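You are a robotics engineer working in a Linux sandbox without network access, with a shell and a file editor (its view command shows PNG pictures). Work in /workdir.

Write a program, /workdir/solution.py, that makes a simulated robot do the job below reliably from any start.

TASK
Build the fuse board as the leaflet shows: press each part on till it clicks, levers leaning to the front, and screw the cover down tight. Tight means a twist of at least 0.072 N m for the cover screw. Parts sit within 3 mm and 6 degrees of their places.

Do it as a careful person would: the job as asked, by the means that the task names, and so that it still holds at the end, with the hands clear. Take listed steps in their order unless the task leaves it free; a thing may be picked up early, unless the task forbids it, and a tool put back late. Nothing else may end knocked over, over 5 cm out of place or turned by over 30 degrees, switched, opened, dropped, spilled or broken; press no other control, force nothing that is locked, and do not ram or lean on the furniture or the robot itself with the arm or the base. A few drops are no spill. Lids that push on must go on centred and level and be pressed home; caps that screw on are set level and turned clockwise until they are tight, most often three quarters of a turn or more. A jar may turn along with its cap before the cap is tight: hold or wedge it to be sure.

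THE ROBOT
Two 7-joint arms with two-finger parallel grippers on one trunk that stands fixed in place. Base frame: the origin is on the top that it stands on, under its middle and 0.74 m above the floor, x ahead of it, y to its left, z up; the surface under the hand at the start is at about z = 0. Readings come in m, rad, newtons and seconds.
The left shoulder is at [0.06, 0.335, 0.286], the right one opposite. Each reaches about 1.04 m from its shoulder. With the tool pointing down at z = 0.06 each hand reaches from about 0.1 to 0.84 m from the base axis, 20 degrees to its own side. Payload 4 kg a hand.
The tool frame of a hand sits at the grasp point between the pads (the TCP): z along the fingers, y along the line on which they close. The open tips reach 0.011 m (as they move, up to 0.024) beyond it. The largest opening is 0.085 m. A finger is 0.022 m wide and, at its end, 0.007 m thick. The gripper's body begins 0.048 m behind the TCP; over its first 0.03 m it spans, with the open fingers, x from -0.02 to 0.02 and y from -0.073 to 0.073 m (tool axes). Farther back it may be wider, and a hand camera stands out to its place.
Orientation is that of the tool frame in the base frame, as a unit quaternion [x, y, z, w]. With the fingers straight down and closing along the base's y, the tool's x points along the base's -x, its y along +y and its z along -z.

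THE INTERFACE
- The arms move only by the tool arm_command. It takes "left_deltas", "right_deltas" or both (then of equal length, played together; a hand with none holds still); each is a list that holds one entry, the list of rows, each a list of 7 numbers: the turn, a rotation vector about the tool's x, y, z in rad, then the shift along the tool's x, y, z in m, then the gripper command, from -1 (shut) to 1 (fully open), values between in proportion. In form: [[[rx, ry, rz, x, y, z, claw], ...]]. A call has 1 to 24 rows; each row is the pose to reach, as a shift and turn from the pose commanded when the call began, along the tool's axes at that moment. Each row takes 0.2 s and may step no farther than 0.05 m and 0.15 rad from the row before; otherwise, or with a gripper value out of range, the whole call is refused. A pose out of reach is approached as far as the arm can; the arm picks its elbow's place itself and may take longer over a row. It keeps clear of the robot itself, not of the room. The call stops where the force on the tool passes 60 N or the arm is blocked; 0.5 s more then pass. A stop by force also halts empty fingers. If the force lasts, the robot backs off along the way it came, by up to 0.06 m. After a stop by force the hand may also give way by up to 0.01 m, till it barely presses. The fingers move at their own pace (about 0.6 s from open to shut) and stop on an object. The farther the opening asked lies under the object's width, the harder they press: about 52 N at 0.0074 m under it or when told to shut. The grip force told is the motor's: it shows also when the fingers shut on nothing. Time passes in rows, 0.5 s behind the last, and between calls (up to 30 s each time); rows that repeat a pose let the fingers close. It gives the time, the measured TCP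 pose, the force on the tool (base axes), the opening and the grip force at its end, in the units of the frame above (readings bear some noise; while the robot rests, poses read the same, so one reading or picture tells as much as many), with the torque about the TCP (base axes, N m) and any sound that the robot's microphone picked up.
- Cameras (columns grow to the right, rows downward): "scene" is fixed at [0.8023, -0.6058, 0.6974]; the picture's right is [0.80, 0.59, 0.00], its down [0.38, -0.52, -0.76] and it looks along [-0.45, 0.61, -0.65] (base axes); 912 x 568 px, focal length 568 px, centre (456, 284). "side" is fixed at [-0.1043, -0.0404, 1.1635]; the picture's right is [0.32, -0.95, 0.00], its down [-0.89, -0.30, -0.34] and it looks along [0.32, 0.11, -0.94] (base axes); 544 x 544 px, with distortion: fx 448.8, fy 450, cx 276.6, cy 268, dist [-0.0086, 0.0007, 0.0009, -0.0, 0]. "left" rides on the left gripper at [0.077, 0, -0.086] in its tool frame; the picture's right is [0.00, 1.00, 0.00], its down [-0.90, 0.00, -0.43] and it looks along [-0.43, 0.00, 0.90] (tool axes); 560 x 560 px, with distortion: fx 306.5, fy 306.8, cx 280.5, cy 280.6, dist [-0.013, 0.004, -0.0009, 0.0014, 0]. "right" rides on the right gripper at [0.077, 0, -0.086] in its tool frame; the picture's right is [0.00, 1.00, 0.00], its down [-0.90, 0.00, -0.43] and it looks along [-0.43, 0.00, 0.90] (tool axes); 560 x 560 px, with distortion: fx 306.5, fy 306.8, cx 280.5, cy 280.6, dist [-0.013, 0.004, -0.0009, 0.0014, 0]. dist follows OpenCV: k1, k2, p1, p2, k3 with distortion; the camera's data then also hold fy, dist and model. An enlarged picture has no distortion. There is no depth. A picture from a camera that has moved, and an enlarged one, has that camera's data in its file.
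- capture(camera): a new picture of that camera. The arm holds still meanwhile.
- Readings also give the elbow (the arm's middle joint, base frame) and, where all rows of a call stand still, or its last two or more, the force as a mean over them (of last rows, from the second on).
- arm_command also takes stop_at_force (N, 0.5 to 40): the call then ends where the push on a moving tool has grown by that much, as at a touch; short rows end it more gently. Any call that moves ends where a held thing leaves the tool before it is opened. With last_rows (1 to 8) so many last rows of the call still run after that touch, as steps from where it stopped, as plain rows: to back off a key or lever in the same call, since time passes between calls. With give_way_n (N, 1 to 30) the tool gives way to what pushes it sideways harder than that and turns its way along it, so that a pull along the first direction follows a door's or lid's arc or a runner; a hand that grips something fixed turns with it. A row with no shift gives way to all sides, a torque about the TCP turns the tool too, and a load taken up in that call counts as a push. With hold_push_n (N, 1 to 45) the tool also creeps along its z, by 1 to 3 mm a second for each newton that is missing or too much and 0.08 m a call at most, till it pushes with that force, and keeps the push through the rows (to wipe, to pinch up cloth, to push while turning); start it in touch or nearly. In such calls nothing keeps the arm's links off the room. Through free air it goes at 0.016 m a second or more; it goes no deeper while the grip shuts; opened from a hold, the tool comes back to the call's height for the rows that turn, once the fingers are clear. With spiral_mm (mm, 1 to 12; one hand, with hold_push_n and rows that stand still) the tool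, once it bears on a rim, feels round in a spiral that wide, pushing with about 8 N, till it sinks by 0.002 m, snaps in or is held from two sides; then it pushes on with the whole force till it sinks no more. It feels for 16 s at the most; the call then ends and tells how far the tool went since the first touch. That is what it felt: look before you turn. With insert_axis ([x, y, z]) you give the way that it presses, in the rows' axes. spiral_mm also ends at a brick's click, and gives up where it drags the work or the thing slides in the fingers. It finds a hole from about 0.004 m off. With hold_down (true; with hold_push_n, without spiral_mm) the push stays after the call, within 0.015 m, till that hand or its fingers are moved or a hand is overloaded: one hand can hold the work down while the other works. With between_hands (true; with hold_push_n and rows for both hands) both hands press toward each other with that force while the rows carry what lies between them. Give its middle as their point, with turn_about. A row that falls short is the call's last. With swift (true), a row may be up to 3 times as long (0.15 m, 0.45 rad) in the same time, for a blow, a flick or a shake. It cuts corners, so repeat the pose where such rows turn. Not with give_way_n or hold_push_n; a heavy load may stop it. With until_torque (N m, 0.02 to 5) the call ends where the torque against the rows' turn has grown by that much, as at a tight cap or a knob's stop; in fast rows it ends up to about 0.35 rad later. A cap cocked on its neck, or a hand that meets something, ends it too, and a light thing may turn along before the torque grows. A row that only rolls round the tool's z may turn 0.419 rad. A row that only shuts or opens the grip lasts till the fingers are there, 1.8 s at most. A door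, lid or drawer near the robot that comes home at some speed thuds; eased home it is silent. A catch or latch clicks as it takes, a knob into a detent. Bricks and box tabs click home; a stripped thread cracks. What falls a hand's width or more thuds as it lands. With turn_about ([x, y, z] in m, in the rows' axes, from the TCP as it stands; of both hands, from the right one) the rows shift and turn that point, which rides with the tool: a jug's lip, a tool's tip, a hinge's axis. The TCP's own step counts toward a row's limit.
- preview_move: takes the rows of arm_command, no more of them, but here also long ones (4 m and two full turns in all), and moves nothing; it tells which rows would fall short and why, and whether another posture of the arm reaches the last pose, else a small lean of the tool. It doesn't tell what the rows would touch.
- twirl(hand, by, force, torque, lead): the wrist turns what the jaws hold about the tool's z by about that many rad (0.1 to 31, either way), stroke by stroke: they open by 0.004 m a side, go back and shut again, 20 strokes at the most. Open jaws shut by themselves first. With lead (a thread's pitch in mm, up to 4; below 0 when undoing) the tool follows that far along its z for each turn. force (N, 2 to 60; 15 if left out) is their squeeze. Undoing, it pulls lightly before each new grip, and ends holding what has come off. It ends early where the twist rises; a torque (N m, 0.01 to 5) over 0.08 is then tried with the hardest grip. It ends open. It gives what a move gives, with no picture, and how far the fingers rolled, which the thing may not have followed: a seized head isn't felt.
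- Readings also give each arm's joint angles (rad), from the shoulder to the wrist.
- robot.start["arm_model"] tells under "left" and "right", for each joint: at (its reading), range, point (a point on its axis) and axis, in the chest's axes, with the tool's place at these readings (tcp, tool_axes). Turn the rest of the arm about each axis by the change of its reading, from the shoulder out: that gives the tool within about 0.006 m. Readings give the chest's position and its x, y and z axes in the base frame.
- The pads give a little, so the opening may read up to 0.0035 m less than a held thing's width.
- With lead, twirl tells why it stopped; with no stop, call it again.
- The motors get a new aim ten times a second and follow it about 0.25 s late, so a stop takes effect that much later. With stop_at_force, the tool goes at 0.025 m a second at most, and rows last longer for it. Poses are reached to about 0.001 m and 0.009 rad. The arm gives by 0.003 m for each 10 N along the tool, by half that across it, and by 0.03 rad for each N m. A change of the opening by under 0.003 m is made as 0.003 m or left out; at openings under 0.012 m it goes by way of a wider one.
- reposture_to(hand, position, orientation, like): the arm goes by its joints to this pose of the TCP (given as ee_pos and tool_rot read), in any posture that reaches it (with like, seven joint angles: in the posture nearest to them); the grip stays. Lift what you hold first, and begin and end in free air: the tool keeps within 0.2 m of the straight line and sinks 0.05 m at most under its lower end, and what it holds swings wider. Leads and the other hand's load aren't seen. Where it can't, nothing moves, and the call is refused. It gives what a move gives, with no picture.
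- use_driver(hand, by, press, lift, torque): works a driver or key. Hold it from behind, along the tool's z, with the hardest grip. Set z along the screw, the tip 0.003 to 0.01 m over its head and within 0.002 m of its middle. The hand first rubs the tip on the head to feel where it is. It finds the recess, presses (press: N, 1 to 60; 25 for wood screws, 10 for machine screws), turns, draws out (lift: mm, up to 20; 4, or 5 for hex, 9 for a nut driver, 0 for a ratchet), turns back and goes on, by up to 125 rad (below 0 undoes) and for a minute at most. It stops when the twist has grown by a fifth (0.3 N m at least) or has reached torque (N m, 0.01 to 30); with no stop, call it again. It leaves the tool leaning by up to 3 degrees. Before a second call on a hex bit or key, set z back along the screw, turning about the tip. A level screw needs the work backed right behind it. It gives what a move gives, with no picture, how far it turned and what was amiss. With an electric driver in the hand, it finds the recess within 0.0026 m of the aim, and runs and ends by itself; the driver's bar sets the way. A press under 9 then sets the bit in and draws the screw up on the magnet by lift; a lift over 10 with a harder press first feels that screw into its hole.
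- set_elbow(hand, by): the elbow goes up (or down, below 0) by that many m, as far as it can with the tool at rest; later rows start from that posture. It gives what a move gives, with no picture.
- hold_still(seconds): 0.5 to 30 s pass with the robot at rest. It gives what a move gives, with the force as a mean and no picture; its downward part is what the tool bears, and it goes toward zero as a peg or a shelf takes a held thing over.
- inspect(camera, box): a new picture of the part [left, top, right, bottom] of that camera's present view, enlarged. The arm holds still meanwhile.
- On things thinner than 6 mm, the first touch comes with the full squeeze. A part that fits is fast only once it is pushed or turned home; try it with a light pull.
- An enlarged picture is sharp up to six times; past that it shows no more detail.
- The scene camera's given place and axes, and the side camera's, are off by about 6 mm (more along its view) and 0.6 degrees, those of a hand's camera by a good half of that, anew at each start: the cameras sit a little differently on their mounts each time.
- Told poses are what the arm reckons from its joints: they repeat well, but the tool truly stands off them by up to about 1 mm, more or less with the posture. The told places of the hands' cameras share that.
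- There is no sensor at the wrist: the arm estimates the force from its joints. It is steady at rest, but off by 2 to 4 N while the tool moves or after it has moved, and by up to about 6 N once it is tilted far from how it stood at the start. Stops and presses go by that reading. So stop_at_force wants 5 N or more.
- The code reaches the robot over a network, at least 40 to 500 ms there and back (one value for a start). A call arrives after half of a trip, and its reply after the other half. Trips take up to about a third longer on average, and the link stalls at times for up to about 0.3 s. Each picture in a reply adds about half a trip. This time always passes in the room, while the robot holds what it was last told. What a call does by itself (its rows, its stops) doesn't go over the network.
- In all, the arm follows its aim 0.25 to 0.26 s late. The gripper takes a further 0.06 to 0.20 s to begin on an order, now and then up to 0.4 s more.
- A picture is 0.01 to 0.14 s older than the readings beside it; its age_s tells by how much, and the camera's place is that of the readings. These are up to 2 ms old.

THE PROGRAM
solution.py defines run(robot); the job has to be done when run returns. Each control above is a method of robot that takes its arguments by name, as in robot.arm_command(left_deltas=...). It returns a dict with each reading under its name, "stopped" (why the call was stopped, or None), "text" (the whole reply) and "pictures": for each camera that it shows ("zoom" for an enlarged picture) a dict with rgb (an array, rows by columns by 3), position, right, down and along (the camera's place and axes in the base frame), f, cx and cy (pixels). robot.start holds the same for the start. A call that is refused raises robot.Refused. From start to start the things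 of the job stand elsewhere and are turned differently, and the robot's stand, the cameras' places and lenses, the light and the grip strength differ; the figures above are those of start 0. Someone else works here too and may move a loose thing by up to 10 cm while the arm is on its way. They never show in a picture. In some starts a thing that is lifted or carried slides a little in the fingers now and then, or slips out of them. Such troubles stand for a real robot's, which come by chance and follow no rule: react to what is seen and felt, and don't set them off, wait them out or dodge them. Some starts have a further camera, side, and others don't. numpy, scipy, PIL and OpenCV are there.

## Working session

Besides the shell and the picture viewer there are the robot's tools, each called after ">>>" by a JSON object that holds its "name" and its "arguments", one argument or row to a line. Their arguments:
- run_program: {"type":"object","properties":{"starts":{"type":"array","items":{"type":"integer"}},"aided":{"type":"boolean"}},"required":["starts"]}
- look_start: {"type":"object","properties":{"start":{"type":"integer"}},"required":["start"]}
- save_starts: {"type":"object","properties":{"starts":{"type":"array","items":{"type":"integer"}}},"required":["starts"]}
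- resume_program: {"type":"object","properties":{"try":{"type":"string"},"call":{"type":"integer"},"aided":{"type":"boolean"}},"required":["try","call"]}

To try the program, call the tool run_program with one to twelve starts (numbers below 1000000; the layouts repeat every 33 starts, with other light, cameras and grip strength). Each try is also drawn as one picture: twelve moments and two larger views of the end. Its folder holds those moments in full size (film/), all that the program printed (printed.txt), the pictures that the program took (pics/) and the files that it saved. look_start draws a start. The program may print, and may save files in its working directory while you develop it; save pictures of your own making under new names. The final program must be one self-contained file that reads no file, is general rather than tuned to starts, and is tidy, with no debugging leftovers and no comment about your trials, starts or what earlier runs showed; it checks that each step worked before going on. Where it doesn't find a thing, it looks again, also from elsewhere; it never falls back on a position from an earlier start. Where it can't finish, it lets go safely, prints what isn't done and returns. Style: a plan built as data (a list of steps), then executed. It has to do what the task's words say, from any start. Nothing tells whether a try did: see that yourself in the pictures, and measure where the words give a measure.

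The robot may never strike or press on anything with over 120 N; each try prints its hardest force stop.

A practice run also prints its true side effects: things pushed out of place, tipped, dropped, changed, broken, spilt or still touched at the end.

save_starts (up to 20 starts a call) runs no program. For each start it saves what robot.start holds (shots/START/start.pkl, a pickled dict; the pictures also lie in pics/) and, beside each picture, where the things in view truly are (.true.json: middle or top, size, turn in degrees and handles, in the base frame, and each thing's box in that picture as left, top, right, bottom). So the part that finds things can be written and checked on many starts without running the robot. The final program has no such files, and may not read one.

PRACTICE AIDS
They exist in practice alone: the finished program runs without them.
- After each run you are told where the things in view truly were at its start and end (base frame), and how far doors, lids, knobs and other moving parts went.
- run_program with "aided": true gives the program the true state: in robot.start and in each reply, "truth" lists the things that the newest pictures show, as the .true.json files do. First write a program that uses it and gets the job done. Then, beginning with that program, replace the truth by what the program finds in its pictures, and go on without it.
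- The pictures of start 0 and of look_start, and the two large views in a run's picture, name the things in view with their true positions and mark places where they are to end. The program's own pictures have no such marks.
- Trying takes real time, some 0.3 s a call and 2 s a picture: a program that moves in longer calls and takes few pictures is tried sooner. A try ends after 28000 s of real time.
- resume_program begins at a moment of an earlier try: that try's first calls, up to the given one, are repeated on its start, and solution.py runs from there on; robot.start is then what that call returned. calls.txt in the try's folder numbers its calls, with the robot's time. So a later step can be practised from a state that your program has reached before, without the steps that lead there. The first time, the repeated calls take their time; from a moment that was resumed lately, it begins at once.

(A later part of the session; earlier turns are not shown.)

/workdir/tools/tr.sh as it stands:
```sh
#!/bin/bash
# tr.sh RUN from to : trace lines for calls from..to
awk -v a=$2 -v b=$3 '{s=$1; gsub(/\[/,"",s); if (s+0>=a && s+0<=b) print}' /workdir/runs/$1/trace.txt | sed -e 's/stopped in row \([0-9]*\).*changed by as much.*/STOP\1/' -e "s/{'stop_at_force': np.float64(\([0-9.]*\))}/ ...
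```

```bash
cd /workdir && cat src/k_fitter.py src/z_plan.py
```

```text
# ---------------------------------------------------------------- the steps of the job

HARDEST_PUSH = 52                   # newtons
TWIST = 0.3                         # N m to which the screws are done up: well over the noise of the reading
DRIVER_PUSH = 12                    # newtons
STROKE, STROKES = 270 * DEG, 14     # of the screwdriver
UNWIND = 3 * DEG                    # by which it is turned back to free its tip
RECESS = 3 * MM                     # how deep that goes into a head
COVER_TOP = 77                      # mm over the bench
SEATED = 3.5 * MM                   # how far above its place the cover may be felt or seen to sit
HEAD = np.array([0, 0, 20 * MM])    # the top of a screw
SCREW_DEPTH = 13                    # mm by which a screw sinks into its hole before it is turned


class Landing:
    """Guides a thing to its berth under the eyes of both hands, measuring it against a fixed anchor."""

    def __init__(self, hands, thing, berth, anchor, span=0.11):
        self.hands, self.scout, self.thing, self.berth, self.anchor, self.span = hands, hands.scout, thing, berth, anchor, span
        self.arm, self.target = hands.bring(thing, berth)
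        foot = thing.shape.skin[thing.shape.skin[:, 2] < 0.051]
        self.marks = foot[::len(foot) // 40]
        self.helper = hands.pilot.watch(self.arm, self.target, apply(self.target, self.marks))
        self.tool, self.top, self.resting = self.target @ self.arm.grip.pose, self.arm.pose[2, 3], self.arm.force

    @property
    def height(self):
        """Of the thing above its place."""
        return self.arm.pose[2, 3] - self.tool[2, 3]

    def leave(self):
        self.arm.rise(max(self.top - self.arm.pose[2, 3], 0))

    def back_out(self, reason):
        self.leave()
        raise Snag(f"the {self.thing.name} {reason}")

    def views(self, *arms):
        here, there = (apply(T, self.marks.mean(0)) for T in (self.thing.pose, self.target))
        return [self.scout.look(arm, (here + there) / 2, self.span + np.linalg.norm(here - there) / 2) for arm in arms if arm]

    def locate(self):
        """Finds where the held thing is, and so where the tool has to go. Gives the thing's pose."""
        if not self.arm.grips(self.arm.grip):
            self.back_out("is no longer held as it was")
        whole, _ = self.hands.see_load(self.arm)
        own = self.views(self.arm) if self.anchor.small else [whole]
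        seen = self.scout.gauge(self.arm, own + self.views(self.helper), self.anchor)
        self.tool = self.target @ inv(seen.pose) @ self.arm.pose
        return seen.pose

    def descend(self):
        """Takes the thing along its way, and holds it exactly at the last point of that."""
        arm, way = self.arm, self.berth.way
        self.locate()
        if not self.hands.planner.docking(arm, self.thing, arm.grip, replace(self.berth, poses=[self.target])):
            self.back_out("has slid in the fingers")
        arm.go(pose(way[0]) @ self.tool)
        arm.trim(pose(way[0]) @ self.tool)
        arm.heard = ""
        for offset in way[1:]:
            if arm.feel(pose(offset) @ self.tool, TOUCH):
                self.back_out(f"met something {self.height / MM:.0f} mm above its place")
        self.align()

    def align(self):
        arm, offset = self.arm, pose(self.berth.way[-1])
        for _ in range(3):
            errors = np.abs(apply(self.locate(), self.marks) - apply(offset @ self.target, self.marks)).max(0)
            if errors.max() > 9 * MM:
                self.back_out("has slid in the fingers")
            if np.all(errors < (0.6 * MM, 0.6 * MM, 2 * MM)):
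                break
            arm.play([offset @ self.tool])
            arm.trim(offset @ self.tool)
        self.resting = arm.force

    def touch(self, force=7):
        """Goes straight down till it touches, or is a little under the place."""
        self.arm.feel(raised(self.arm.pose, -self.height - 5 * MM), force, 1.5 * MM)

    def press(self):
        """Pushes straight down, ever harder, till there is a click. Tells whether there was one."""
        arm = self.arm
        self.touch()
        arm.trim(raised(self.tool, self.height))
        for push in range(15, 2 * HARDEST_PUSH, 7):
            if "snap" in arm.heard or arm.force[2] - self.resting[2] > HARDEST_PUSH:
                break
            arm.bear(min(push, HARDEST_PUSH + 6), self.resting, self.tool[:3, 3])
        arm.ease(self.resting)
        return "snap" in arm.heard

    def release(self):
        self.arm.ease(self.resting)
        self.hands.let_go(self.arm, self.arm.grip.width + SLACK, self.target)
        self.thing.loose, self.thing.seen = False, None

    def check_seat(self):
        thing = self.thing
        seen = best_fit(thing.shape, thing.pose, self.views(self.arm, self.helper), pose(thing.middle), PLACE_SPREAD, steps(z=(0, 4, 8)), ())
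        if (apply(seen.pose, self.marks) - apply(self.target, self.marks))[:, 2].max() > SEATED:
            thing.pose = seen.pose
            raise Snag(f"the {thing.name} doesn't sit in its place")


class Winder:
    """Turns a screw with the driver that a hand holds to its head."""

    def __init__(self, arm, screw, top):
        self.arm, self.screw, self.top = arm, screw, top
        self.start, self.twists, self.seats = arm.load.pose, [], []

    @property
    def tip(self):
        return self.arm.load.pose[:3, 3]

    @property
    def head(self):
        return apply(self.screw.pose, HEAD)

    def push(self, rows):
        self.arm.step([np.eye(4)] * rows, hold_push_n=DRIVER_PUSH)

    def tight(self):
        """Whether two readings show a twist well over what has been usual."""
        usual = np.median(self.twists)
        if self.arm.torque[2] < usual + TWIST:
            return False
        self.push(2)
        return self.arm.torque[2] > usual + 0.8 * TWIST

    def stroke(self):
        """Presses the tip into the head and turns. Tells how far, and whether the screw is then tight."""
        arm, track = self.arm, []
        self.push(7)
        for angle in np.arange(9) * STROKE / 9:
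            track.append((angle, self.tip))
            self.twists.append(arm.torque[2])
            if arm.roll(STROKE / 9, hold_push_n=DRIVER_PUSH) or not arm.grips(arm.grip) or np.linalg.norm(self.tip[:2] - self.start[:2, 3]) > 4.5 * MM:
                raise Snag(f"the screwdriver has slid off the {self.screw.name}")
            self.screw.pose = raised(self.screw.pose, np.clip(self.tip[2] + RECESS, self.top + 2 * MM, self.head[2]) - self.head[2])
            if tight := self.tight():
                break
        deepest = min(tip[2] for _, tip in self.seats + track)
        self.seats += [(turned, tip) for turned, tip in track if tip[2] < deepest + 1.2 * MM]
        return angle + STROKE / 9, tight

    def recess(self):
        """Where the tip has to be as a stroke begins. Held a little off its axis, it seems to go round a small circle in the recess."""
        terms = np.array([(1, np.exp(-1j * angle)) for angle, _ in self.seats] + [(0, 0.7)])
        place = np.linalg.lstsq(terms, np.array([complex(*tip[:2]) for _, tip in self.seats] + [0]), rcond=None)[0].sum()
        return np.array([place.real, place.imag, self.head[2] - RECESS])

    def swing_back(self, angle):
        """Draws the tip out, turns back, and holds it over the recess again."""
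        arm, place = self.arm, self.recess() + 2 * RECESS * self.start[:3, 2]
        arm.step([pose(height * MM * self.start[:3, 2] @ arm.pose[:3, :3]) for height in (6, 12)])
        if self.tip[2] < place[2] - MM:
            arm.rise(place[2] - self.tip[2])
        for _ in range(2):
            arm.roll(-angle / 2)
        arm.play([pose(place, self.start[:3, :3]) @ arm.grip.pose])
        for _ in range(3):
            if np.linalg.norm((place - self.tip)[:2]) > 0.35 * MM:
                arm.play([pose(place - self.tip) @ arm.pose])

    def wind(self):
        """Turns till the screw is tight. While its head stands high, it has to be so at two strokes."""
        was_tight = False
        for _ in range(STROKES):
            angle, tight = self.stroke()
            self.arm.roll(-UNWIND)
            if tight and (was_tight or self.head[2] < self.top + 6.5 * MM):
                return
            self.swing_back(angle - UNWIND)
            was_tight = tight
        raise Snag(f"the {self.screw.name} doesn't get tight")


class Fitter:
    def __init__(self, robot, things):
        self.things = {thing.name: thing for thing in things}
        self.arms, self.box = [Arm(robot, "left"), Arm(robot, "right")], self.things["box"]
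        self.planner = Planner(self.arms, self.box, things, [(shape, np.eye(4)) for shape in mast_shapes()])
        self.pilot = Pilot(self.planner)
        self.scout = Scout(self.planner, self.pilot)
        self.hands = Hands(self.planner, self.pilot, self.scout)

    def berth(self, place, way, twins=(UPRIGHT,), lean=17 * DEG, frame=None):
        """A berth from a place and a way in, given in mm in the frame of the box or in another one."""
        frame = self.box.pose if frame is None else frame
        return Berth([frame @ pose(np.multiply(place, MM)) @ twin for twin in twins], np.multiply(way, MM) @ self.box.pose[:3, :3].T, lean)

    def survey(self):
        self.scout.survey()

    def press_on(self, name, place, way, twins=(UPRIGHT,)):
        landing = Landing(self.hands, self.things[name], self.berth(place, way, twins), self.box)
        landing.descend()
        if not landing.press():
            landing.locate()
            if not landing.press():
                landing.back_out("didn't click")
        landing.release()

    def put_on_cover(self, name, place, way):
        landing = Landing(self.hands, self.things[name], self.berth(place, way, lean=35 * DEG), self.box, span=0.19)
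        landing.descend()
        landing.touch(TOUCH)
        if landing.height > SEATED:
            landing.back_out(f"met something {landing.height / MM:.0f} mm above its place")
        landing.release()
        landing.check_seat()

    def set_screw(self, name, hole, way):
        screw, hole = self.things[name], self.box.pose @ pose(np.multiply(hole, MM))
        berth = self.berth((0, 0, 4 - SCREW_DEPTH), way, ROUND, 47 * DEG, hole)
        arm, target = self.hands.bring(screw, berth)
        error, support = self.scout.centre(arm, disc_shape(3.4), hole)
        tool = (error if support > 0.6 else UPRIGHT) @ target @ arm.grip.pose
        arm.go(pose(berth.way[-1]) @ tool)
        arm.seek(8, 6)
        if arm.pose[2, 3] > tool[2, 3] + 2.5 * MM or not arm.grips(arm.grip):
            arm.rise(berth.way[0][2])
            raise Snag(f"the {name} doesn't go into its hole")
        self.hands.let_go(arm, arm.grip.width + SLACK, hole @ shift(z=-SCREW_DEPTH * MM))
        if not self.scout.stands(screw, screw.pose, arm):
            raise Snag(f"the {name} isn't seen in its hole")
        screw.loose, screw.seen = False, None

    def over_head(self, screw, driver, way):
        """The most upright berth in which the driver can turn a screw; if possible, in the hand that has it."""
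        head, holder = apply(screw.pose, HEAD), self.hands.holder(driver)
        berths = [Berth([pose(head) @ turn(unit(np.cross(Z, arm.chain.shoulder - head)) * lean * DEG) @ spun
                         for arm in self.arms[:2 if lean else 1] for spun in ROUND], np.multiply(way, MM), 15 * DEG, STROKE + 0.2)
                  for lean in (0, 3, 6, 9)]
        kept = (berth for berth in berths if holder and self.planner.docking(holder, driver, holder.grip, berth))
        for berth in itertools.chain(kept, (berth for berth in berths if self.planner.finishers(driver, berth))):
            return berth
        raise Stuck(f"the {screw.name} is out of the screwdriver's reach")

    def tighten(self, name, way):
        screw, driver = self.things[name], self.things["screwdriver"]
        landing = Landing(self.hands, driver, self.over_head(screw, driver, way), screw, span=0.04)
        landing.descend()
        self.pilot.park(self.planner.other(landing.arm))
        landing.touch(5)
        try:
            Winder(landing.arm, screw, COVER_TOP * MM).wind()
        finally:
            landing.leave()

    def put_back(self, name):
        tool = self.things[name]
        places = tool.home @ np.array([shift(y=aside * MM) for aside in (0, -8, 8, -16, 16)])
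        place = places[np.argmax(tool.shape.clearance(places, self.planner.bodies(tool), 0.07))]
        self.hands.set_down(*self.hands.bring(tool, Berth([place], np.array([HOVER * Z]), 66 * DEG)))

    def withdraw(self):
        for arm in self.arms:
            self.pilot.park(arm)

    def give_up(self):
        """Sets down what the hands hold and takes them away, as far as that can be done."""
        for action in (self.hands.put_aside, self.hands.lay_down, lambda arm: self.hands.sink(arm, raised(arm.pose, -arm.pose[2, 3]))):
            for arm in self.arms:
                with suppress(Snag, Stuck):
                    if arm.load:
                        action(arm)
        for arm in self.arms:
            with suppress(Snag):
                self.pilot.park(arm)


# ---------------------------------------------------------------- the plan

MODULES = {"isolator": "red", "surge module": "orange", "earth leakage trip": "black", "purple breaker": "purple",
           "blue breaker": "blue", "grey breaker": "grey", "yellow breaker": "yellow", "green breaker": "green", "blank": "dark"}
SCREWS = {"left screw": -SCREW_X, "right screw": SCREW_X}
ONTO_RAIL = [(-5, 0, 92), (-5, 0, 30), (-0.2, 0, 25), (0, 0, 11)]
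TRIES = 10


def make_things():
    holder = Thing("screw holder", holder_shape((-HOLDER_X, HOLDER_X)), [UPRIGHT], bulk=holder_shape(), loose=False, part=False)
    return [Thing("box", box_shape(), [UPRIGHT], loose=False), holder, screw("left screw", holder, -HOLDER_X), screw("right screw", holder, HOLDER_X),
            Thing("leaflet", leaflet_shape(), [shift(y=-95 * MM)], bulk=leaflet_bulk(), loose=False, part=False),
            *itertools.starmap(module, MODULES.items()), bar("green bar", "green"), bar("blue bar", "blue"), busbar(), cover(), driver()]


def make_plan():
    """The steps in the leaflet's order: a label, what to do, and with what. Places are in mm in the frame of the box."""
    plan = [("find everything", Fitter.survey, {})]
    plan += [(f"press on the {name}", Fitter.press_on, dict(name=name, place=(x, TRAY_Y, 30.5), way=[(0, 0, 60), (0, 0, 10)], twins=[UPRIGHT, HALF_TURN]))
             for name, x in (("green bar", -TRAY_X), ("blue bar", TRAY_X))]
    plan += [(f"press on the {name}", Fitter.press_on, dict(name=name, place=(SLOTS[colour][0], RAIL_Y, 9), way=ONTO_RAIL))
             for name, colour in MODULES.items()]
    plan += [("press on the busbar", Fitter.press_on, dict(name="busbar", place=(-27, -52, 51.5), way=[(0, 0, 50), (0, 0, 12)])),
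             ("put on the cover", Fitter.put_on_cover, dict(name="cover", place=(0, 0, 40), way=[(0, 0, 62), (0, 0, 38)]))]
    plan += [(f"set the {name} in its hole", Fitter.set_screw, dict(name=name, hole=(x, 0, COVER_TOP), way=[(0, 0, 40), (0, 0, 12)]))
             for name, x in SCREWS.items()]
    plan += [(f"tighten the {name}", Fitter.tighten, dict(name=name, way=[(0, 0, 28), (0, 0, 9)])) for name in SCREWS]
    return plan + [("put the screwdriver back", Fitter.put_back, dict(name="screwdriver")), ("take the hands away", Fitter.withdraw, {})]


def carry_out(fitter, action, arguments):
    """Does one step, taking it up again after each snag."""
    for arm in fitter.arms:
        arm.errand, arm.shunned = None, []
    for attempt in range(TRIES):
        try:
            if attempt:
                fitter.hands.take_stock()
            return action(fitter, **arguments)
        except Snag as snag:
            print(f"  {snag}")
    raise Stuck("it went wrong too often")


def run(robot):
    fitter, plan = Fitter(robot, make_things()), make_plan()
    for index, (label, action, arguments) in enumerate(plan):
        print(label)
        try:
            carry_out(fitter, action, arguments)
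        except Exception as reason:
            fitter.give_up()
            print(f"Stopped: {reason}. Not done: {'; '.join(step[0] for step in plan[index:])}.")
            return
    print("The fuse board is built.")
```

```bash
cd /workdir && cat src/d_vision.py src/d_vision_search.py
```

```text
# ---------------------------------------------------------------- pictures, and fitting shapes to them

EDGE_SLOPE = 0.04
SIZE_SPREAD = 0.4 * MM              # by how much a thing may be larger or smaller than its shape
MOUNT_SPREAD = np.array([2.5 * MM, 2.5 * MM, 4 * MM, 0.005, 0.005, 0.005])
ARM_SPREAD = np.array([0.4 * MM, 0.4 * MM, 0.4 * MM, 0.003, 0.003, 0.002])


def in_sight(eye, points, bodies):
    """Which points none of the bodies hides from eye."""
    seen = np.ones(len(points), bool)
    for shape, T in bodies:
        if seen.any():
            local = apply(inv(T), np.vstack([eye, points[seen]]))
            seen[seen] = (1 - shape.cast(local[0], local[1:])[0]) * np.linalg.norm(local[1:] - local[0], axis=1) < 1.5 * MM
    return seen


class View:
    """A picture from a hand's camera. The camera's mount is shared, so that a better one corrects old views too."""

    def __init__(self, picture, told, mount, robot=()):
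        self.picture, self.told, self.mount, self.robot = picture, told, mount, robot
        self.focal = np.array([picture["f"], picture.get("fy", picture["f"])])
        self.centre = np.array([picture["cx"], picture["cy"]]) - 0.5
        self.size = np.array(picture["rgb"].shape[1::-1])

    @cached_property
    def shade(self):
        return np.log(cv2.GaussianBlur(self.picture["rgb"].astype(np.float32), (0, 0), 0.7) + 12)

    @property
    def pose(self):
        return nudge(self.told, self.mount)

    @cached_property
    def tints(self):
        return tints(self)

    def project(self, points):
        local = apply(inv(self.pose), points)
        flat = np.clip(local[..., :2] / np.maximum(local[..., 2:], 1e-3), -1.6, 1.6)
        k1, k2, p1, p2, _ = self.picture.get("dist", np.zeros(5))
        square = (flat ** 2).sum(-1, keepdims=True)
        flat = flat * (1 + k1 * square + k2 * square ** 2 + 2 * (flat @ (p2, p1))[..., None]) + square * (p2, p1)
        return self.centre + self.focal * flat

    def grain(self, point):
        """The width of a pixel at a point."""
        return np.linalg.norm(point - self.told[:3, 3]) / self.focal[0]

    def shows(self, points, bodies=()):
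        """Which points are in the picture and hidden neither by the robot nor by the given bodies."""
        uv = self.project(points)
        seen = ((uv > 3) & (uv < self.size - 4)).all(-1)
        seen[seen] = in_sight(self.pose[:3, 3], points[seen], (*self.robot, *bodies))
        return seen

    @staticmethod
    def read(image, uv):
        uv = uv.astype(np.float32)
        return cv2.remap(image, uv[..., 0], uv[..., 1], cv2.INTER_LINEAR, borderMode=cv2.BORDER_REPLICATE)

    def edges(self, shape, T, reach, bodies):
        """For points on the shape's outline: how a motion moves them across it, and the edges that lie within reach."""
        grain = self.grain(apply(T, shape.middle))
        points, along, weight = shape.outline(apply(inv(T), self.pose[:3, 3]), max(5 * grain, shape.radius / 40))
        points, along = apply(T, points), along @ T[:3, :3].T
        seen = self.shows(points, bodies)
        if seen.sum() < 8:
            return None
        points, along = points[seen], along[seen]
        uv = self.project(points)
        motion = (self.project(points[:, None] + 1e-4 * np.eye(3)) - uv[:, None]) / 1e-4
        tangent = unit(np.einsum("ij,ijk->ik", along, motion))
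        normal = tangent[:, ::-1] * (-1, 1)
        ticks = np.arange(-(far := math.ceil(max(reach / grain, 1.5) + 1)), far + 0.1, 0.5)
        across = uv[:, None] + ticks[:, None] * normal[:, None]
        profile = sum(self.read(self.shade, across + k * tangent[:, None]) for k in (-1.5, 0, 1.5)) / 3
        slope = np.linalg.norm(profile[:, 2:] - profile[:, :-2], axis=2)
        before, here, after = slope[:, :-2], slope[:, 1:-1], slope[:, 2:]
        peak = (here > before) & (here >= after)
        places = ticks[2:-2] + np.where(peak, 0.25 * (before - after) / np.minimum(before - 2 * here + after, -1e-9), 0)
        strengths = peak * here ** 2 / (here ** 2 + EDGE_SLOPE ** 2)
        return points, np.einsum("ijk,ik->ij", motion, normal), places, strengths, weight[seen], np.full(len(uv), grain)


@dataclass
class Fit:
    pose: np.ndarray
    support: float = 0.0            # the share of the outline that has an edge under it
    doubt: np.ndarray = None        # the covariance of the shift and turn in the frame of the fit


def fit(shape, guess, views, frame, spread, reaches, bodies=()):
    """Moves a shape till its outline lies on the edges in the views. spread: how far it may shift and turn in frame."""
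    move, result = np.zeros(6), Fit(guess, 0.0, np.diag(np.square(spread)))
    for reach in reaches:
        found = [e for view in views if (e := view.edges(shape, result.pose, reach, bodies))]
        if not found:
            return Fit(result.pose, 0.0, result.doubt)
        width = max(e[2].shape[1] for e in found)
        points, across, weight, grain = (np.concatenate([e[i] for e in found]) for i in (0, 1, 4, 5))
        places, strengths = (np.vstack([np.pad(e[i], ((0, 0), (0, width - e[i].shape[1]))) for e in found]) for i in (2, 3))
        swell = (across * (points - apply(result.pose, shape.middle))).sum(1) * SIZE_SPREAD / shape.radius
        moved = nudge(frame, move * spread)
        across = across @ moved[:3, :3]
        J = np.column_stack([np.hstack([across, np.cross(apply(inv(moved), points), across)]) * spread, swell])
        step = np.zeros(7)
        for share in (0.6, 0.5, 0.4, 0.3, 0.25, 0.2, 0.15, 0.1, 0.1):
            blur = np.maximum(share * reach / grain, 0.7)
            misses = places - (J @ step)[:, None]
            pulls = strengths * np.exp(-0.5 * (misses / blur[:, None]) ** 2)
            scale = 0.25 * weight / (pulls.sum(1) + 0.15) / blur ** 2
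            stiffness = J.T @ (J * (scale * pulls.sum(1))[:, None]) + np.eye(7)
            step += np.linalg.solve(stiffness, J.T @ (scale * (pulls * misses).sum(1)) - np.append(move, 0) - step)
        move += step[:6]
        tolerance = np.maximum(0.8, 0.3 * MM / grain)[:, None]
        result = Fit(nudge(frame, move * spread) @ inv(frame) @ guess,
                     np.average((strengths * np.exp(-0.5 * (misses / tolerance) ** 2)).max(1), weights=weight),
                     np.linalg.inv(stiffness)[:6, :6] * np.outer(spread, spread))
    return result


def best_fit(shape, guess, views, frame, spread, starts, bodies):
    """The best of several fits, each of which starts a step (shift and turn in frame) away from the guess."""
    fits = [fit(shape, nudge(frame, step) @ inv(frame) @ guess, views, nudge(frame, step), spread, (3 * MM, 1.5 * MM, MM), bodies) for step in starts]
    return max(fits, key=lambda seen: seen.support - np.dot(gap(guess @ pose(shape.middle), seen.pose @ pose(shape.middle)), (4, 0.1)))


def steps(x=(0,), y=(0,), z=(0,), pitch=(0,)):
    """All combinations of shifts in mm and of turns about y in degrees."""
    return grid(x, y, z, [0], pitch, [0]) * np.repeat([MM, DEG], 3)


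def calibrate(box, sightings, mounts):
    """The place of the box and the cameras' mounts that agree best with all its sightings; mounts are changed in place."""
    def place(x):
        return box @ shift(x[0], x[1]) @ turn(Z * x[2])

    def misses(x):
        guessed = dict(zip(mounts, x[3:].reshape(-1, 6)))
        rows = [(x[3:].reshape(-1, 6) / MOUNT_SPREAD).ravel()]
        for side, told, seen, doubt in sightings:
            error = inv(place(x)) @ nudge(told, guessed[side]) @ seen
            rows.append(np.linalg.solve(np.linalg.cholesky(doubt + np.diag(ARM_SPREAD ** 2)), [*error[:3, 3], *rotvec(error)]))
        return np.concatenate(rows)

    x = least_squares(misses, np.concatenate([np.zeros(3), *mounts.values()]), loss="soft_l1", f_scale=2, x_scale=1e-3).x
    for mount, better in zip(mounts.values(), x[3:].reshape(-1, 6)):
        mount[:] = better
    return place(x)


# ---------------------------------------------------------------- finding things on the bench

WOOD = np.array([0.17, -0.28])
HUES = {"blue": (-0.3, 0.52), "green": (-0.5, -0.46), "purple": (0.33, 0.55), "red": (0.75, -0.02), "orange": (0.56, -0.56),
        "yellow": (0.17, -0.95), "brass": (0.18, -0.7), "copper": (0.42, -0.48)}
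SHADES = {"white": (0, 0, 0.2, 2), "paper": (0.03, -0.04, -0.3, 2), "grey": (0, 0, -0.15, 0.4), "steel": (0.03, -0.05, -0.1, 2),
          "dark": (0.02, -0.02, -2, -0.15), "black": (0.02, -0.02, -3, -0.05), "cream": (0.12, -0.28, 0.25, 2), "timber": (0.19, -0.32, 0, 0.5),
          "glare": (0.02, -0.08, 0.5, 3), "metal": (0.04, -0.08, -3, 3)}
BENCH = np.array([[-0.2, -0.75], [1.2, 0.9]])


def tints(view):
    """For each pixel its hue against a neutral grey, and its brightness against the wood around it."""
    hue, light = view.shade[..., [0, 2]] - view.shade[..., 1:2], view.shade.mean(2)
    wood = np.array([0.2, -0.33])
    for width in (0.09, 0.06, 0.04):
        share = np.exp(-0.5 * ((hue[::4, ::4] - wood) ** 2).sum(2) / width ** 2) * (light[::4, ::4] > 4)
        wood = (np.tensordot(share, hue[::4, ::4], 2) + 50 * wood) / (share.sum() + 50)
    around = [cv2.GaussianBlur(share * weight, (0, 0), 7) + 0.02 * (share * weight).mean() + 1e-6 * guess
              for weight, guess in ((light[::4, ::4], light.mean()), (1, 1))]
    return np.dstack([hue - wood + WOOD, light - cv2.resize(around[0] / around[1], light.shape[::-1])]).astype(np.float32)


def likeness(tint, colour):
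    """How much tints look like a colour, from 0 to 1."""
    if colour in HUES:
        hue = np.float32(HUES[colour])
        strength = np.clip(tint[..., :2] @ (hue / (hue @ hue)), 0.75, 2.5)
        miss = (tint[..., :2] - strength[..., None] * hue) / (0.14 * strength[..., None])
        return np.maximum(np.exp(-0.5 * (miss[..., 0] ** 2 + miss[..., 1] ** 2)), 0.5 * likeness(tint, "glare") if colour == "brass" else 0)
    red, blue, darkest, brightest = SHADES[colour]
    miss = ((tint[..., 0] - red) ** 2 + (tint[..., 1] - blue) ** 2) / 0.11 ** 2
    return np.exp(-0.5 * (miss + ((tint[..., 2] - np.clip(tint[..., 2], darkest, brightest)) / 0.13) ** 2))


def faded(tint, colour):
    """Where glare or shadow may have made a colour into these tints."""
    return tint[..., 2] > 0.1 if colour in HUES else np.linalg.norm(tint[..., :2] - WOOD / 2, axis=-1) < 0.25


class Template:
    """How a shape looks from above in one of its resting poses: spots of colour and bits of edge."""

    def __init__(self, shape, rest, badge):
        self.shape, self.rest, self.badge = shape, rest, badge
        self.cell = (1 if shape.radius < 0.02 else 2.5 if shape.radius < 0.08 else 4 if shape.radius < 0.2 else 8) * MM
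        corners = apply(rest, shape.vertices)
        self.reach = np.linalg.norm(corners[:, :2], axis=1).max()
        ticks = np.arange(-self.reach, self.reach, self.cell / 2)
        eye, targets = apply(inv(rest), Z), apply(inv(rest), grid(ticks, ticks, [0]))
        depth, face = shape.cast(eye, targets)
        self.spots = {}
        for colour in sorted(set(shape.colours[face]) & {*HUES, *SHADES}):
            mask = ((shape.colours[face] == colour) & (shape.planes[face, :3] @ rest[2, :3] > 0.4)).reshape(len(ticks), -1)
            inward = cv2.distanceTransform(mask.astype(np.uint8), cv2.DIST_L2, 3).ravel()
            core = np.flatnonzero(inward >= max(min(2, inward.max()), 0.5))
            if len(core):
                core = np.random.default_rng(0).permutation(core)[:16]
                self.spots[colour] = eye + depth[core, None] * (targets[core] - eye)
        points, along, weight = shape.outline(eye, 2 * self.cell)
        along = along @ rest[:3, :3].T
        weight = np.cumsum(weight * np.linalg.norm(along[:, :2], axis=1))
        picks = np.searchsorted(weight, np.linspace(0, weight[-1], 50)[1:-1])
        self.rim, self.slant = points[picks], np.arctan2(along[picks, 1], along[picks, 0])

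    def tone(self, T, view, bodies, familiar):
        """For each colour, the likeness of the picture at its spots that show. A familiar thing may be in bad light."""
        found = {}
        for colour, spots in self.spots.items():
            seen = view.shows(spots := apply(T, spots), [(self.shape, T), *bodies])
            if seen.any():
                tint = view.read(view.tints, view.project(spots[seen])[None])[0]
                found[colour] = np.maximum(likeness(tint, colour), 0.4 * familiar * faded(tint, colour))
        return found


class Plan:
    """A view redrawn from straight above, for any height over the bench."""

    def __init__(self, view, cell, middle, span, bodies):
        self.view, self.cell, self.layers, self.maps = view, cell, {}, {}
        self.corner, self.size = middle[:2] - span, np.full(2, 4 * math.ceil(span / cell / 2))
        blur = 0.3 * cell / view.grain(middle)
        self.tints, self.shade = (cv2.GaussianBlur(image, (0, 0), blur) for image in (view.tints, view.shade))
        self.vacant = self.spread(lambda points: np.all([shape.beyond(apply(inv(T), points)) > 0 for shape, T in bodies]
                                                        + [np.ones(len(points))], axis=0), 5 * MM) > 0.5

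    def spread(self, function, height):
        """A smooth function of points, over the whole plan."""
        ticks = (np.arange(self.size[0] // 4) * 4 + 1.5) * self.cell
        values = function(grid(self.corner[0] + ticks, self.corner[1] + ticks, [height]))
        return cv2.resize(values.reshape(len(ticks), len(ticks), -1).astype(np.float32), None, fx=4, fy=4)

    def layer(self, level):
        if level not in self.layers:
            uv, seen = (self.spread(function, level * self.cell) for function in (self.view.project, self.view.shows))
            shade = self.view.read(self.shade, uv)
            dx, dy = (cv2.Sobel(shade, -1, *order, scale=1 / 8) for order in ((0, 1), (1, 0)))
            xx, yy, xy = (cv2.transform(a * b, np.ones((1, 3))) for a, b in ((dx, dx), (dy, dy), (dx, dy)))
            total = xx + yy + 4 * EDGE_SLOPE ** 2
            self.layers[level] = self.view.read(self.tints, uv), (yy - xx) / total, -2 * xy / total, seen > 0.9
        return self.layers[level]

    def evidence(self, level, feature, border):
        """A map, from 0 to 255, for a colour or for edges of one slant, given in eighths of a half turn."""
        if (key := (level, feature, border)) not in self.maps:
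            tint, straight, skew, seen = self.layer(level)
            value = likeness(tint, feature) if isinstance(feature, str) else \
                straight * math.cos(feature * math.pi / 4) + skew * math.sin(feature * math.pi / 4)
            self.maps[key] = np.pad((255 * np.where(seen, value, 0.25)).astype(np.int16), border, constant_values=64)
        return self.maps[key]

    def search(self, template, count):
        """The likeliest poses of a template."""
        border = 16 * math.ceil(template.reach / self.cell / 16 + 0.1)
        yaws = np.linspace(0, 2 * math.pi, 4 * math.ceil(template.reach / self.cell * 0.8), endpoint=False)

        def total(points, features, T):
            cells = np.round(apply(T, points) / self.cell).astype(int)
            added = np.zeros(self.size, np.int16)
            for (i, j, level), feature in zip(cells, features):
                added += self.evidence(level, feature, border)[border + i:, border + j:][:self.size[0], :self.size[1]]
            return added * np.float32(1 / 255 / len(cells))

        scores = []
        for yaw in yaws:
            T = turn(Z * yaw) @ template.rest
            colour = sum(total(spots, itertools.repeat(colour), T) for colour, spots in template.spots.items())
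            scores.append(colour / len(template.spots) + 1.5 * total(template.rim, np.round((template.slant + yaw) * 8 / math.pi).astype(int) % 8, T))
        scores, poses, clear = np.array(scores) * self.vacant, [], max(3, int(0.3 * template.reach / self.cell))
        for _ in range(count):
            k, i, j = np.unravel_index(scores.argmax(), scores.shape)
            if scores[k, i, j] < 0.75:
                break
            poses.append(shift(*self.corner + self.cell * np.array([i, j])) @ turn(Z * yaws[k]) @ template.rest)
            scores[np.abs(wrap(yaws - yaws[k])) < 0.6, max(i - clear, 0):i + clear + 1, max(j - clear, 0):j + clear + 1] = 0
        return poses


@dataclass
class Sighting:
    grade: float
    pose: np.ndarray
    template: Template
    shown: float


def examine(template, guess, views, bodies, reach=3 * MM, familiar=True):
    """Fits a thing that rests on the bench to the views that show it, and grades how well they bear it out."""
    middle = apply(guess, template.shape.middle)
    shown = [view.shows(apply(guess, template.rim[::3]), bodies).mean() for view in views]
    ranks = np.argsort([-share ** 2 / view.grain(middle) for share, view in zip(shown, views)])[:3]
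    views = [views[i] for i in ranks if shown[i] > max(0.2, 0.6 * max(shown))]
    spread = np.array([reach, reach, 0, 0, 0, reach / template.shape.radius])
    result = fit(template.shape, guess, views, pose(middle), spread, (reach, reach / 2), bodies)
    tones = [template.tone(result.pose, view, bodies, familiar) for view in views]
    means = {colour: np.concatenate(values).mean() + 0.03 for colour in template.spots if (values := [t[colour] for t in tones if colour in t])}
    tone = math.prod(means.values()) ** (1 / len(means)) if means else 0.0
    if template.badge in template.spots:
        tone *= math.sqrt(means.get(template.badge, 0.6 if familiar else 0.1))
    return Sighting(result.support * math.sqrt(tone), result.pose, template, max(shown))
```

```bash
cd /workdir && cat src/e_things.py src/f_arm.py
```

```text
# ---------------------------------------------------------------- the things, how they lie and how they can be held

UPRIGHT = np.eye(4)
HALF_TURN = turn(Z * math.pi)
ROUND = [turn(Z * angle * DEG) for angle in range(0, 360, 15)]


@dataclass
class Grip:
    pose: np.ndarray                # the tool in the frame of the thing
    width: int                      # mm between the pads when they hold
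    ready: int                      # mm between them before and after
    cost: float


@dataclass(eq=False)
class Thing:
    name: str
    shape: Shape
    rests: list                     # the ways in which it usually lies on the bench
    grips: list = field(default_factory=list)
    tumbles: list = ()              # the ways in which it may lie after a fall
    badge: str = None               # the colour that tells it from its likes
    bulk: Shape = None              # what to keep clear of, where that is more than its shape
    mass: float = 0.0               # kg, where it matters
    pose: np.ndarray = None
    loose: bool = True
    part: bool = True               # of the fuse board, so that it needn't stay where it is
    seen: Sighting = None           # how it was last found on the bench
    home: np.ndarray = None         # where it lay when it was first picked up
    nest: tuple = None              # the thing in which it stands, and its pose in that

    @cached_property
    def templates(self):
        return [Template(self.shape, rest, self.badge) for rest in (*self.rests, *self.tumbles)]

    def template_at(self, at):
        """The template for the way up that the thing has at a pose, or None."""
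        return next((template for template in self.templates if at[2, :3] @ template.rest[2, :3] > 0.9), None)

    def reversed(self, at):
        """A pose with front and back swapped."""
        return at @ pose(self.shape.middle) @ HALF_TURN @ pose(-self.shape.middle)

    @property
    def small(self):
        """Whether it shows well only in enlarged pictures."""
        return self.shape.radius < 0.02

    @property
    def middle(self):
        return apply(self.pose, self.shape.middle)


def grips(tip, closing, approach, leans, width, spare, cost=0.0):
    """Grips whose fingertips reach down to tip (mm), leaning both ways about the closing axis, the camera on either side."""
    found = []
    for lean, k in itertools.product(sorted({*leans, *(-lean for lean in leans)}), (1, -1)):
        z = spin(closing, lean * DEG) @ approach
        aside = z - (z @ approach) * approach
        place = tip + 12 * aside - 9.5 * np.linalg.norm(aside) * approach - fingertip(width) * z
        found.append(Grip(pose(place * MM, np.column_stack([np.cross(k * closing, z), k * closing, z])),
                          width, width + spare, cost + (lean / 50) ** 2))
    return found


def lying(shape, axis, degrees):
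    """The pose of a shape that is tipped about an axis and lies on the bench, its middle over the origin."""
    tipped = turn(axis * degrees * DEG) @ pose(-shape.middle)
    return raised(tipped, -shape.lowest(tipped))


def module(name, colour):
    shape, width = module_shape(colour), SLOTS[colour][1]
    nose = [grip for x in (0, -6, 6) for grip in grips((x, 0, 52.5), Y, -Z, range(0, 91, 15), 45, 15, abs(x) / 20)]
    sides = [grip for approach in spin(X, np.arange(8) * 45 * DEG) @ Z
             for grip in grips((0, 0, 36) + 5 * approach, X, approach, (0,), width * PITCH, 15, 1.5)]
    ends = [grip for y in (-35, 35) for k in (-1, 1) for grip in grips((k * (shape.high[0] / MM - 4), y, 25), Z, k * X, (0,), 50, 15, 2.5)]
    flat, endwise = ([lying(shape, axis, k * 90) for k in (-1, 1)] for axis in (Y, X))
    rests, tumbles = ([UPRIGHT, *flat], endwise) if width > 1 else ([UPRIGHT], flat + endwise)
    return Thing(name, shape, rests, nose + sides + ends, tumbles, colour)


def bar(name, colour):
    shape = bar_shape(colour)
    brass = [grip for x in (0, -8, 8, -16, 16) for grip in grips((x, 0, 18.3), Y, -Z, (0, 15), 9, 20, abs(x) / 30)]
    side = [grip for x in (-28, 28) for k in (-1, 1) for grip in grips((x, -5.5 * k, 12.2), Z, -k * Y, (0, 20, 40), 25, 20)]
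    base = [grip for x in (-26, 26) for grip in grips((x, 0, 11), Y, Z, (0, 20), 16, 18, 1)]
    return Thing(name, shape, [lying(shape, X, 90)], brass + side + base, [UPRIGHT, lying(shape, X, 180)], colour)


def busbar():
    shape = busbar_shape()
    top = [grip for x in (0, -18, 18) for grip in grips((x, -9.85, 11), Y, -Z, (0, 15, 30, 42, 53, 62), 10, 10, abs(x) / 20)]
    edge = [grip for x in (-36, 36) for grip in grips((x, -12.5, 9.5), Z, -Y, (0, 20), 19, 16, 1)]
    under = [grip for x in (-36, 36) for grip in grips((x, -9.85, 6.5), Y, Z, (0, 20), 10, 10, 1)]
    return Thing("busbar", shape, [UPRIGHT], top + edge + under, [lying(shape, X, 90), lying(shape, X, 180)])


def cover():
    rim = [grip for x in (0, -20, 20) for grip in grips((x, RAIL_Y, 39), Y, -Z, range(0, 61, 15), 56, 18, abs(x) / 20)]
    return Thing("cover", cover_shape(), [UPRIGHT], rim, mass=0.42)


def screw(name, holder, x):
    shape = screw_shape()
    head = [replace(grip, pose=spun @ grip.pose) for spun in ROUND[:12] for grip in grips((0, 0, 14), Y, -Z, (0, 15, 30, 45), 9, 13)]
    aslant = [grip for spare in (13, 5) for grip in grips((-2, 0, 18), Y, -X, (35, 45, 55, 65), 9, spare, 2 - spare / 13)]
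    return Thing(name, shape, [], head + aslant, [lying(shape, -Y, 83), UPRIGHT], nest=(holder, shift(x * MM, 0, 6 * MM)))


def driver():
    across = [replace(grip, pose=turn(Z * roll * DEG) @ grip.pose) for roll in (0, -10, 10, -20, 20)
              for grip in grips((abs(roll) / 4 - 8, 0, 116), Y, -X, (0, 20, 40), 26, 11, abs(roll) / 25)]
    behind = grips((0, 0, 148), Y, -Z, (0,), 33, 22)
    return Thing("screwdriver", driver_shape(), [shift(z=11.5 * MM) @ turn(-Y * 86 * DEG) @ shift(z=-102 * MM)], across + behind, part=False)


# ---------------------------------------------------------------- one arm of the robot

ROW_SHIFT, ROW_TURN = 0.042, 0.13
CALL_SHIFT, CALL_TURN = 0.45, 1.5   # beyond these, the rows of one call get too inexact
PARKED = np.array([12 * DEG, 0.25, 0, 1.0, 0, 1.3, 0])
PADDING = 12                        # mm round an arm's links, out of which the robot keeps its other arm
GIVE = 0.3 * MM                     # how far the arm gives for each newton


class Snag(Exception):
    """Something went otherwise than planned; the step can be taken up again from how things now stand."""


class Stuck(Exception):
    """The job can't be finished."""


class Arm:
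    def __init__(self, robot, side):
        self.robot, self.side = robot, side
        start = robot.start
        self.chain = Chain(start["arm_model"][side], pose(start["chest position"], np.array(start["chest axes"]).T))
        self.shapes = {padding: link_shapes(self.chain, padding) for padding in (0, PADDING)}
        self.outward = np.sign(self.chain.shoulder[1])
        self.parked = PARKED * self.chain.signs * np.where(np.arange(7) == 0, self.outward, 1)
        self.mount = np.zeros(6)
        self.load = self.grip = None
        self.errand, self.shunned = None, []    # where it was last sent; and (pose, cost) where that went wrong
        self.claw, self.heard = FULL_OPENING, ""
        self.read(start)
        self.lens = start["pictures"][side]
        axes = np.column_stack([self.lens[name] for name in ("right", "down", "along")])
        self.camera = inv(self.pose) @ pose(self.lens["position"], Rotation.from_matrix(axes).as_matrix())

    def read(self, reply):
        self.pose = pose(reply[self.side + "_ee_pos"], Rotation.from_quat(reply[self.side + "_tool_rot"]).as_matrix())
        self.q = np.array(reply[self.side + "_joint angles"])
        self.force, self.torque = np.array(reply[self.side + "_ft_force"]), np.array(reply[self.side + "_wrist_torque"])
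        self.opening, self.squeeze = reply[self.side + "_opening"] / MM, reply[self.side + "_gripper_force"]
        self.heard += str(reply.get("heard") or "")
        if self.load:
            self.load.pose = self.pose @ inv(self.grip.pose)
        return reply

    def call(self, control, **arguments):
        try:
            return self.read(getattr(self.robot, control)(**arguments))
        except self.robot.Refused as refusal:
            raise Snag(f"{control} was refused: {refusal}") from refusal

    def hold(self, thing, grip):
        self.load, self.grip = thing, grip
        if thing:
            thing.pose = self.pose @ inv(grip.pose)

    @property
    def pads(self):
        """The tool's frame, moved to where the pads hold."""
        return self.pose @ shift(z=(fingertip(self.grip.width) - 8) * MM)

    def grips(self, grip):
        """Whether the fingers press on something that is as wide as a grip."""
        return self.squeeze > 8 and -4.5 < self.opening - grip.width < 3

    def links(self, q, padding=0):
        """The arm's links as bodies, for one posture or for many."""
        frames = self.chain.links(q)
        return list(zip(self.shapes[padding], (np.eye(4), *(frames[..., joint, :, :] for joint in (1, 3, 5)))))

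    def bodies(self, padding=0):
        return [(gripper_shape(round(np.clip(self.opening, 0, FULL_OPENING))), self.pose), *self.links(self.q, padding)]

    def step(self, steps, **options):
        """One call, with a row for each step from the present aim. Tells why it was stopped on the way, if it was."""
        rows = np.array([[*rotvec(step), *step[:3, 3], 2 * self.claw / FULL_OPENING - 1] for step in steps])
        return self.call("arm_command", **{self.side + "_deltas": [rows.tolist()]}, **options)["stopped"]

    def play(self, poses, **options):
        """The same through any number of poses."""
        stopped, poses = None, list(poses)
        while poses and not stopped:
            poses[:1] = line(self.pose, poses[0], ROW_SHIFT + 3 * MM, ROW_TURN + 0.008)
            near = list(itertools.takewhile(lambda T: np.all(np.less(gap(self.pose, T), (CALL_SHIFT, CALL_TURN))), poses[:24]))
            stopped = self.step(inv(self.pose) @ np.array(near), **options)
            if not stopped and np.any(np.greater(gap(self.pose, near[-1]), (0.02, 0.1))):
                stopped = "it fell short"
            poses = poses[len(near):]
        return stopped

    def run(self, poses):
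        """A move through free air, which has to arrive."""
        for rows in (poses, poses[-1:]):
            if stopped := self.play(rows):
                raise Snag(f"the {self.side} arm was stopped: {stopped}")
            if np.all(np.less(gap(self.pose, poses[-1]), (4 * MM, 0.04))):
                return
        raise Snag(f"the {self.side} arm fell short")

    def trim(self, goal):
        """Works off what the joints' friction leaves of a move, unless something is in the way."""
        resting = self.force
        for _ in range(4):
            if np.abs(self.pose - goal)[:2, 3].max() > 0.35 * MM and np.linalg.norm(self.force - resting) < 5:
                self.play([goal])

    def go(self, goal, step=0.025):
        self.run(line(self.pose, goal, step))

    def feel(self, goal, force, step=4 * MM):
        """Moves toward goal slowly. Tells whether the tool met something on the way."""
        return bool(self.play(line(self.pose, goal, step), stop_at_force=force))

    def bear(self, push, resting, place=None):
        """Shifts the aim so that the force on the tool, over what it read at rest, comes nearer to a push straight down on a place."""
        stray = 0 if place is None else (self.pose[:3, 3] - place) * (1, 1, 0)
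        self.play([pose((self.force - resting - push * Z) * GIVE - 0.7 * stray) @ self.pose])

    def ease(self, resting):
        """Lets a downward push go, without leaving the place."""
        for _ in range(6):
            if self.force[2] - resting[2] > 4:
                self.bear(0, resting)

    def seek(self, force, width):
        """Presses straight down, and feels round in a spiral where it doesn't sink."""
        self.play([self.pose] * 2, hold_push_n=force, spiral_mm=width, insert_axis=(-self.pose[2, :3]).tolist())

    def roll(self, angle, **options):
        """Turns the load clockwise about its own z, as seen from above."""
        angles = np.linspace(0, angle, math.ceil(abs(angle) / 0.14) + 1)[1:]
        return self.step([inv(self.grip.pose) @ turn(-Z * each) @ self.grip.pose for each in angles], **options)

    def rise(self, height):
        """Goes straight up, also from where it presses on something."""
        self.play(line(self.pose, raised(self.pose, height), 0.015))

    def set_claw(self, opening):
        self.claw = min(opening, FULL_OPENING)
        self.play([self.pose] * 2)

    def reposture(self, goal, posture):
        self.call("reposture_to", hand=self.side, position=goal[:3, 3].tolist(), like=posture.tolist(),
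                  orientation=Rotation.from_matrix(goal[:3, :3]).as_quat().tolist())

    def picture(self, point=None, span=0.0):
        """A new picture of the hand's camera: whole, or enlarged to a span on each side of a point."""
        if point is None:
            return self.robot.capture(camera=self.side)["pictures"][self.side]
        whole = View(self.lens, self.pose @ self.camera, self.mount)
        half = np.clip(span / whole.grain(point), whole.size / 12, whole.size / 2)
        middle = np.clip(whole.project(point), half, whole.size - half)
        return self.robot.inspect(camera=self.side, box=[round(v) for v in (*middle - half, *middle + half)])["pictures"]["zoom"]
```

```bash
cd /workdir && W=170 tools/tr.sh 048_start27 0 100000 | grep -v "look \|mv [0-9]* " | grep -n "STEP\|blocker\|clear_away\|lay_down\|stopover" | head -40; cat tmp/d21.py; ls runs/048_start27 | head -30
```

```text
1:[0 0s] ## STEP 0 find everything
13:[48 116s] ## STEP 1 press on the green bar
25:[94 216s] ## STEP 2 press on the blue bar
45:[142 310s] ## STEP 3 press on the isolator
585:[1807 3520s] ## STEP 4 press on the surge module
596:[1836 3564s] ## STEP 5 press on the earth leakage trip
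619:[1917 3700s] ## STEP 6 press on the purple breaker
632:[1954 3748s] ## STEP 7 press on the blue breaker
643:[1991 3798s] ## STEP 8 press on the grey breaker
658:[2036 3862s] ## STEP 9 press on the yellow breaker
677:[2094 3951s] ## STEP 10 press on the green breaker
688:[2126 4001s] ## STEP 11 press on the blank
699:[2165 4064s] ## STEP 12 press on the busbar
715:[2205 4142s] ## STEP 13 put on the cover
732:[2245 4207s] ## STEP 14 set the left screw in its hole
737:[2263 4251s] ## STEP 15 set the right screw in its hole
743:[2285 4316s] ## STEP 16 tighten the left screw
776:[2479 4622s] ## STEP 17 tighten the right screw
803:[2638 4862s] ## STEP 18 put the screwdriver back
808:[2662 4904s] ## STEP 19 take the hands away
import sys; sys.path.insert(0,'/workdir/tools')
from replay import *
import re
def vn(run,call):
    tr=open(f'/workdir/runs/{run}/trace.txt').read()
    return int(re.search(r'\[%d \d+s\]   look \w+ (\d+)'%call,tr)[1])
run='048_start26'; n=vn(run,542); f,a,v,T=at(run,n); t=a.load; t.pose=a.pose@inv(a.grip.pose); bodies=f.planner.bodies(t)
s=best_fit(t.shape,t.pose,[v],a.pads,GRIP_SPREAD,steps(),bodies)
print(n,s.support,[fit(t.shape,P,[v],a.pads,GRIP_SPREAD/3,(1.5*MM,MM),bodies).support for P in (s.pose,t.reversed(s.pose))])
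run='048_start27'; f,a,v,T=at(run,vn(run,151)); t=a.load; P=f.planner; t.pose=a.pose@inv(a.grip.pose)
sp=P.spots(t,UPRIGHT); away=f.things['isolator'].middle
cl=t.shape.clearance(sp,P.bodies(t),0.03); far=np.linalg.norm(sp[:,:3,3]-away,axis=1)>t.shape.radius+0.17
print(len(sp),(cl>=0.025).sum(),far.sum(),(far&(cl>=0.025)).sum())
im=np.full((1000,800,3),255,np.uint8); px=lambda p:(int(100+p[0]*900),int(650-p[1]*900))
for th in P.things:
    if th.pose is not None:
        h=cv2.convexHull(np.array([px(p) for p in apply(th.pose,(th.bulk or th.shape).vertices)])); cv2.polylines(im,[h],True,(0,0,0)); cv2.putText(im,th.name[:8],px(th.middle),0,0.4,(0,0,0))
for S,T_ in P.fixtures[:2]+[ar.links(ar.q)[0] for ar in P.arms]:
    h=cv2.convexHull(np.array([px(p) for p in apply(T_,S.vertices)])); cv2.polylines(im,[h],True,(200,0,0))
for k in range(len(sp)): cv2.circle(im,px(sp[k,:3,3]),2,(180,180,180),-1)
for k in np.flatnonzero(cl>=0.025): cv2.circle(im,px(sp[k,:3,3]),4,(0,160,0) if far[k] else (0,0,255),-1)
cv2.imwrite('tmp/o.png',im)
rk=P.ranked(a,sp@a.grip.pose,np.where(far&(cl>=0.025),0,np.inf)); print(len(rk))
print([round(P.fits(a,t,sp[k],a.grip),2) for _,k in rk[:60]])
calls.txt
film
film.png
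pics
printed.txt
solution.py
start.pkl
state0.pkl
state1.pkl
state10.pkl
state11.pkl
state12.pkl
state13.pkl
state14.pkl
state15.pkl
state16.pkl
state17.pkl
state18.pkl
state19.pkl
state2.pkl
state3.pkl
state4.pkl
state5.pkl
state6.pkl
state7.pkl
state8.pkl
state9.pkl
trace.txt
views
```

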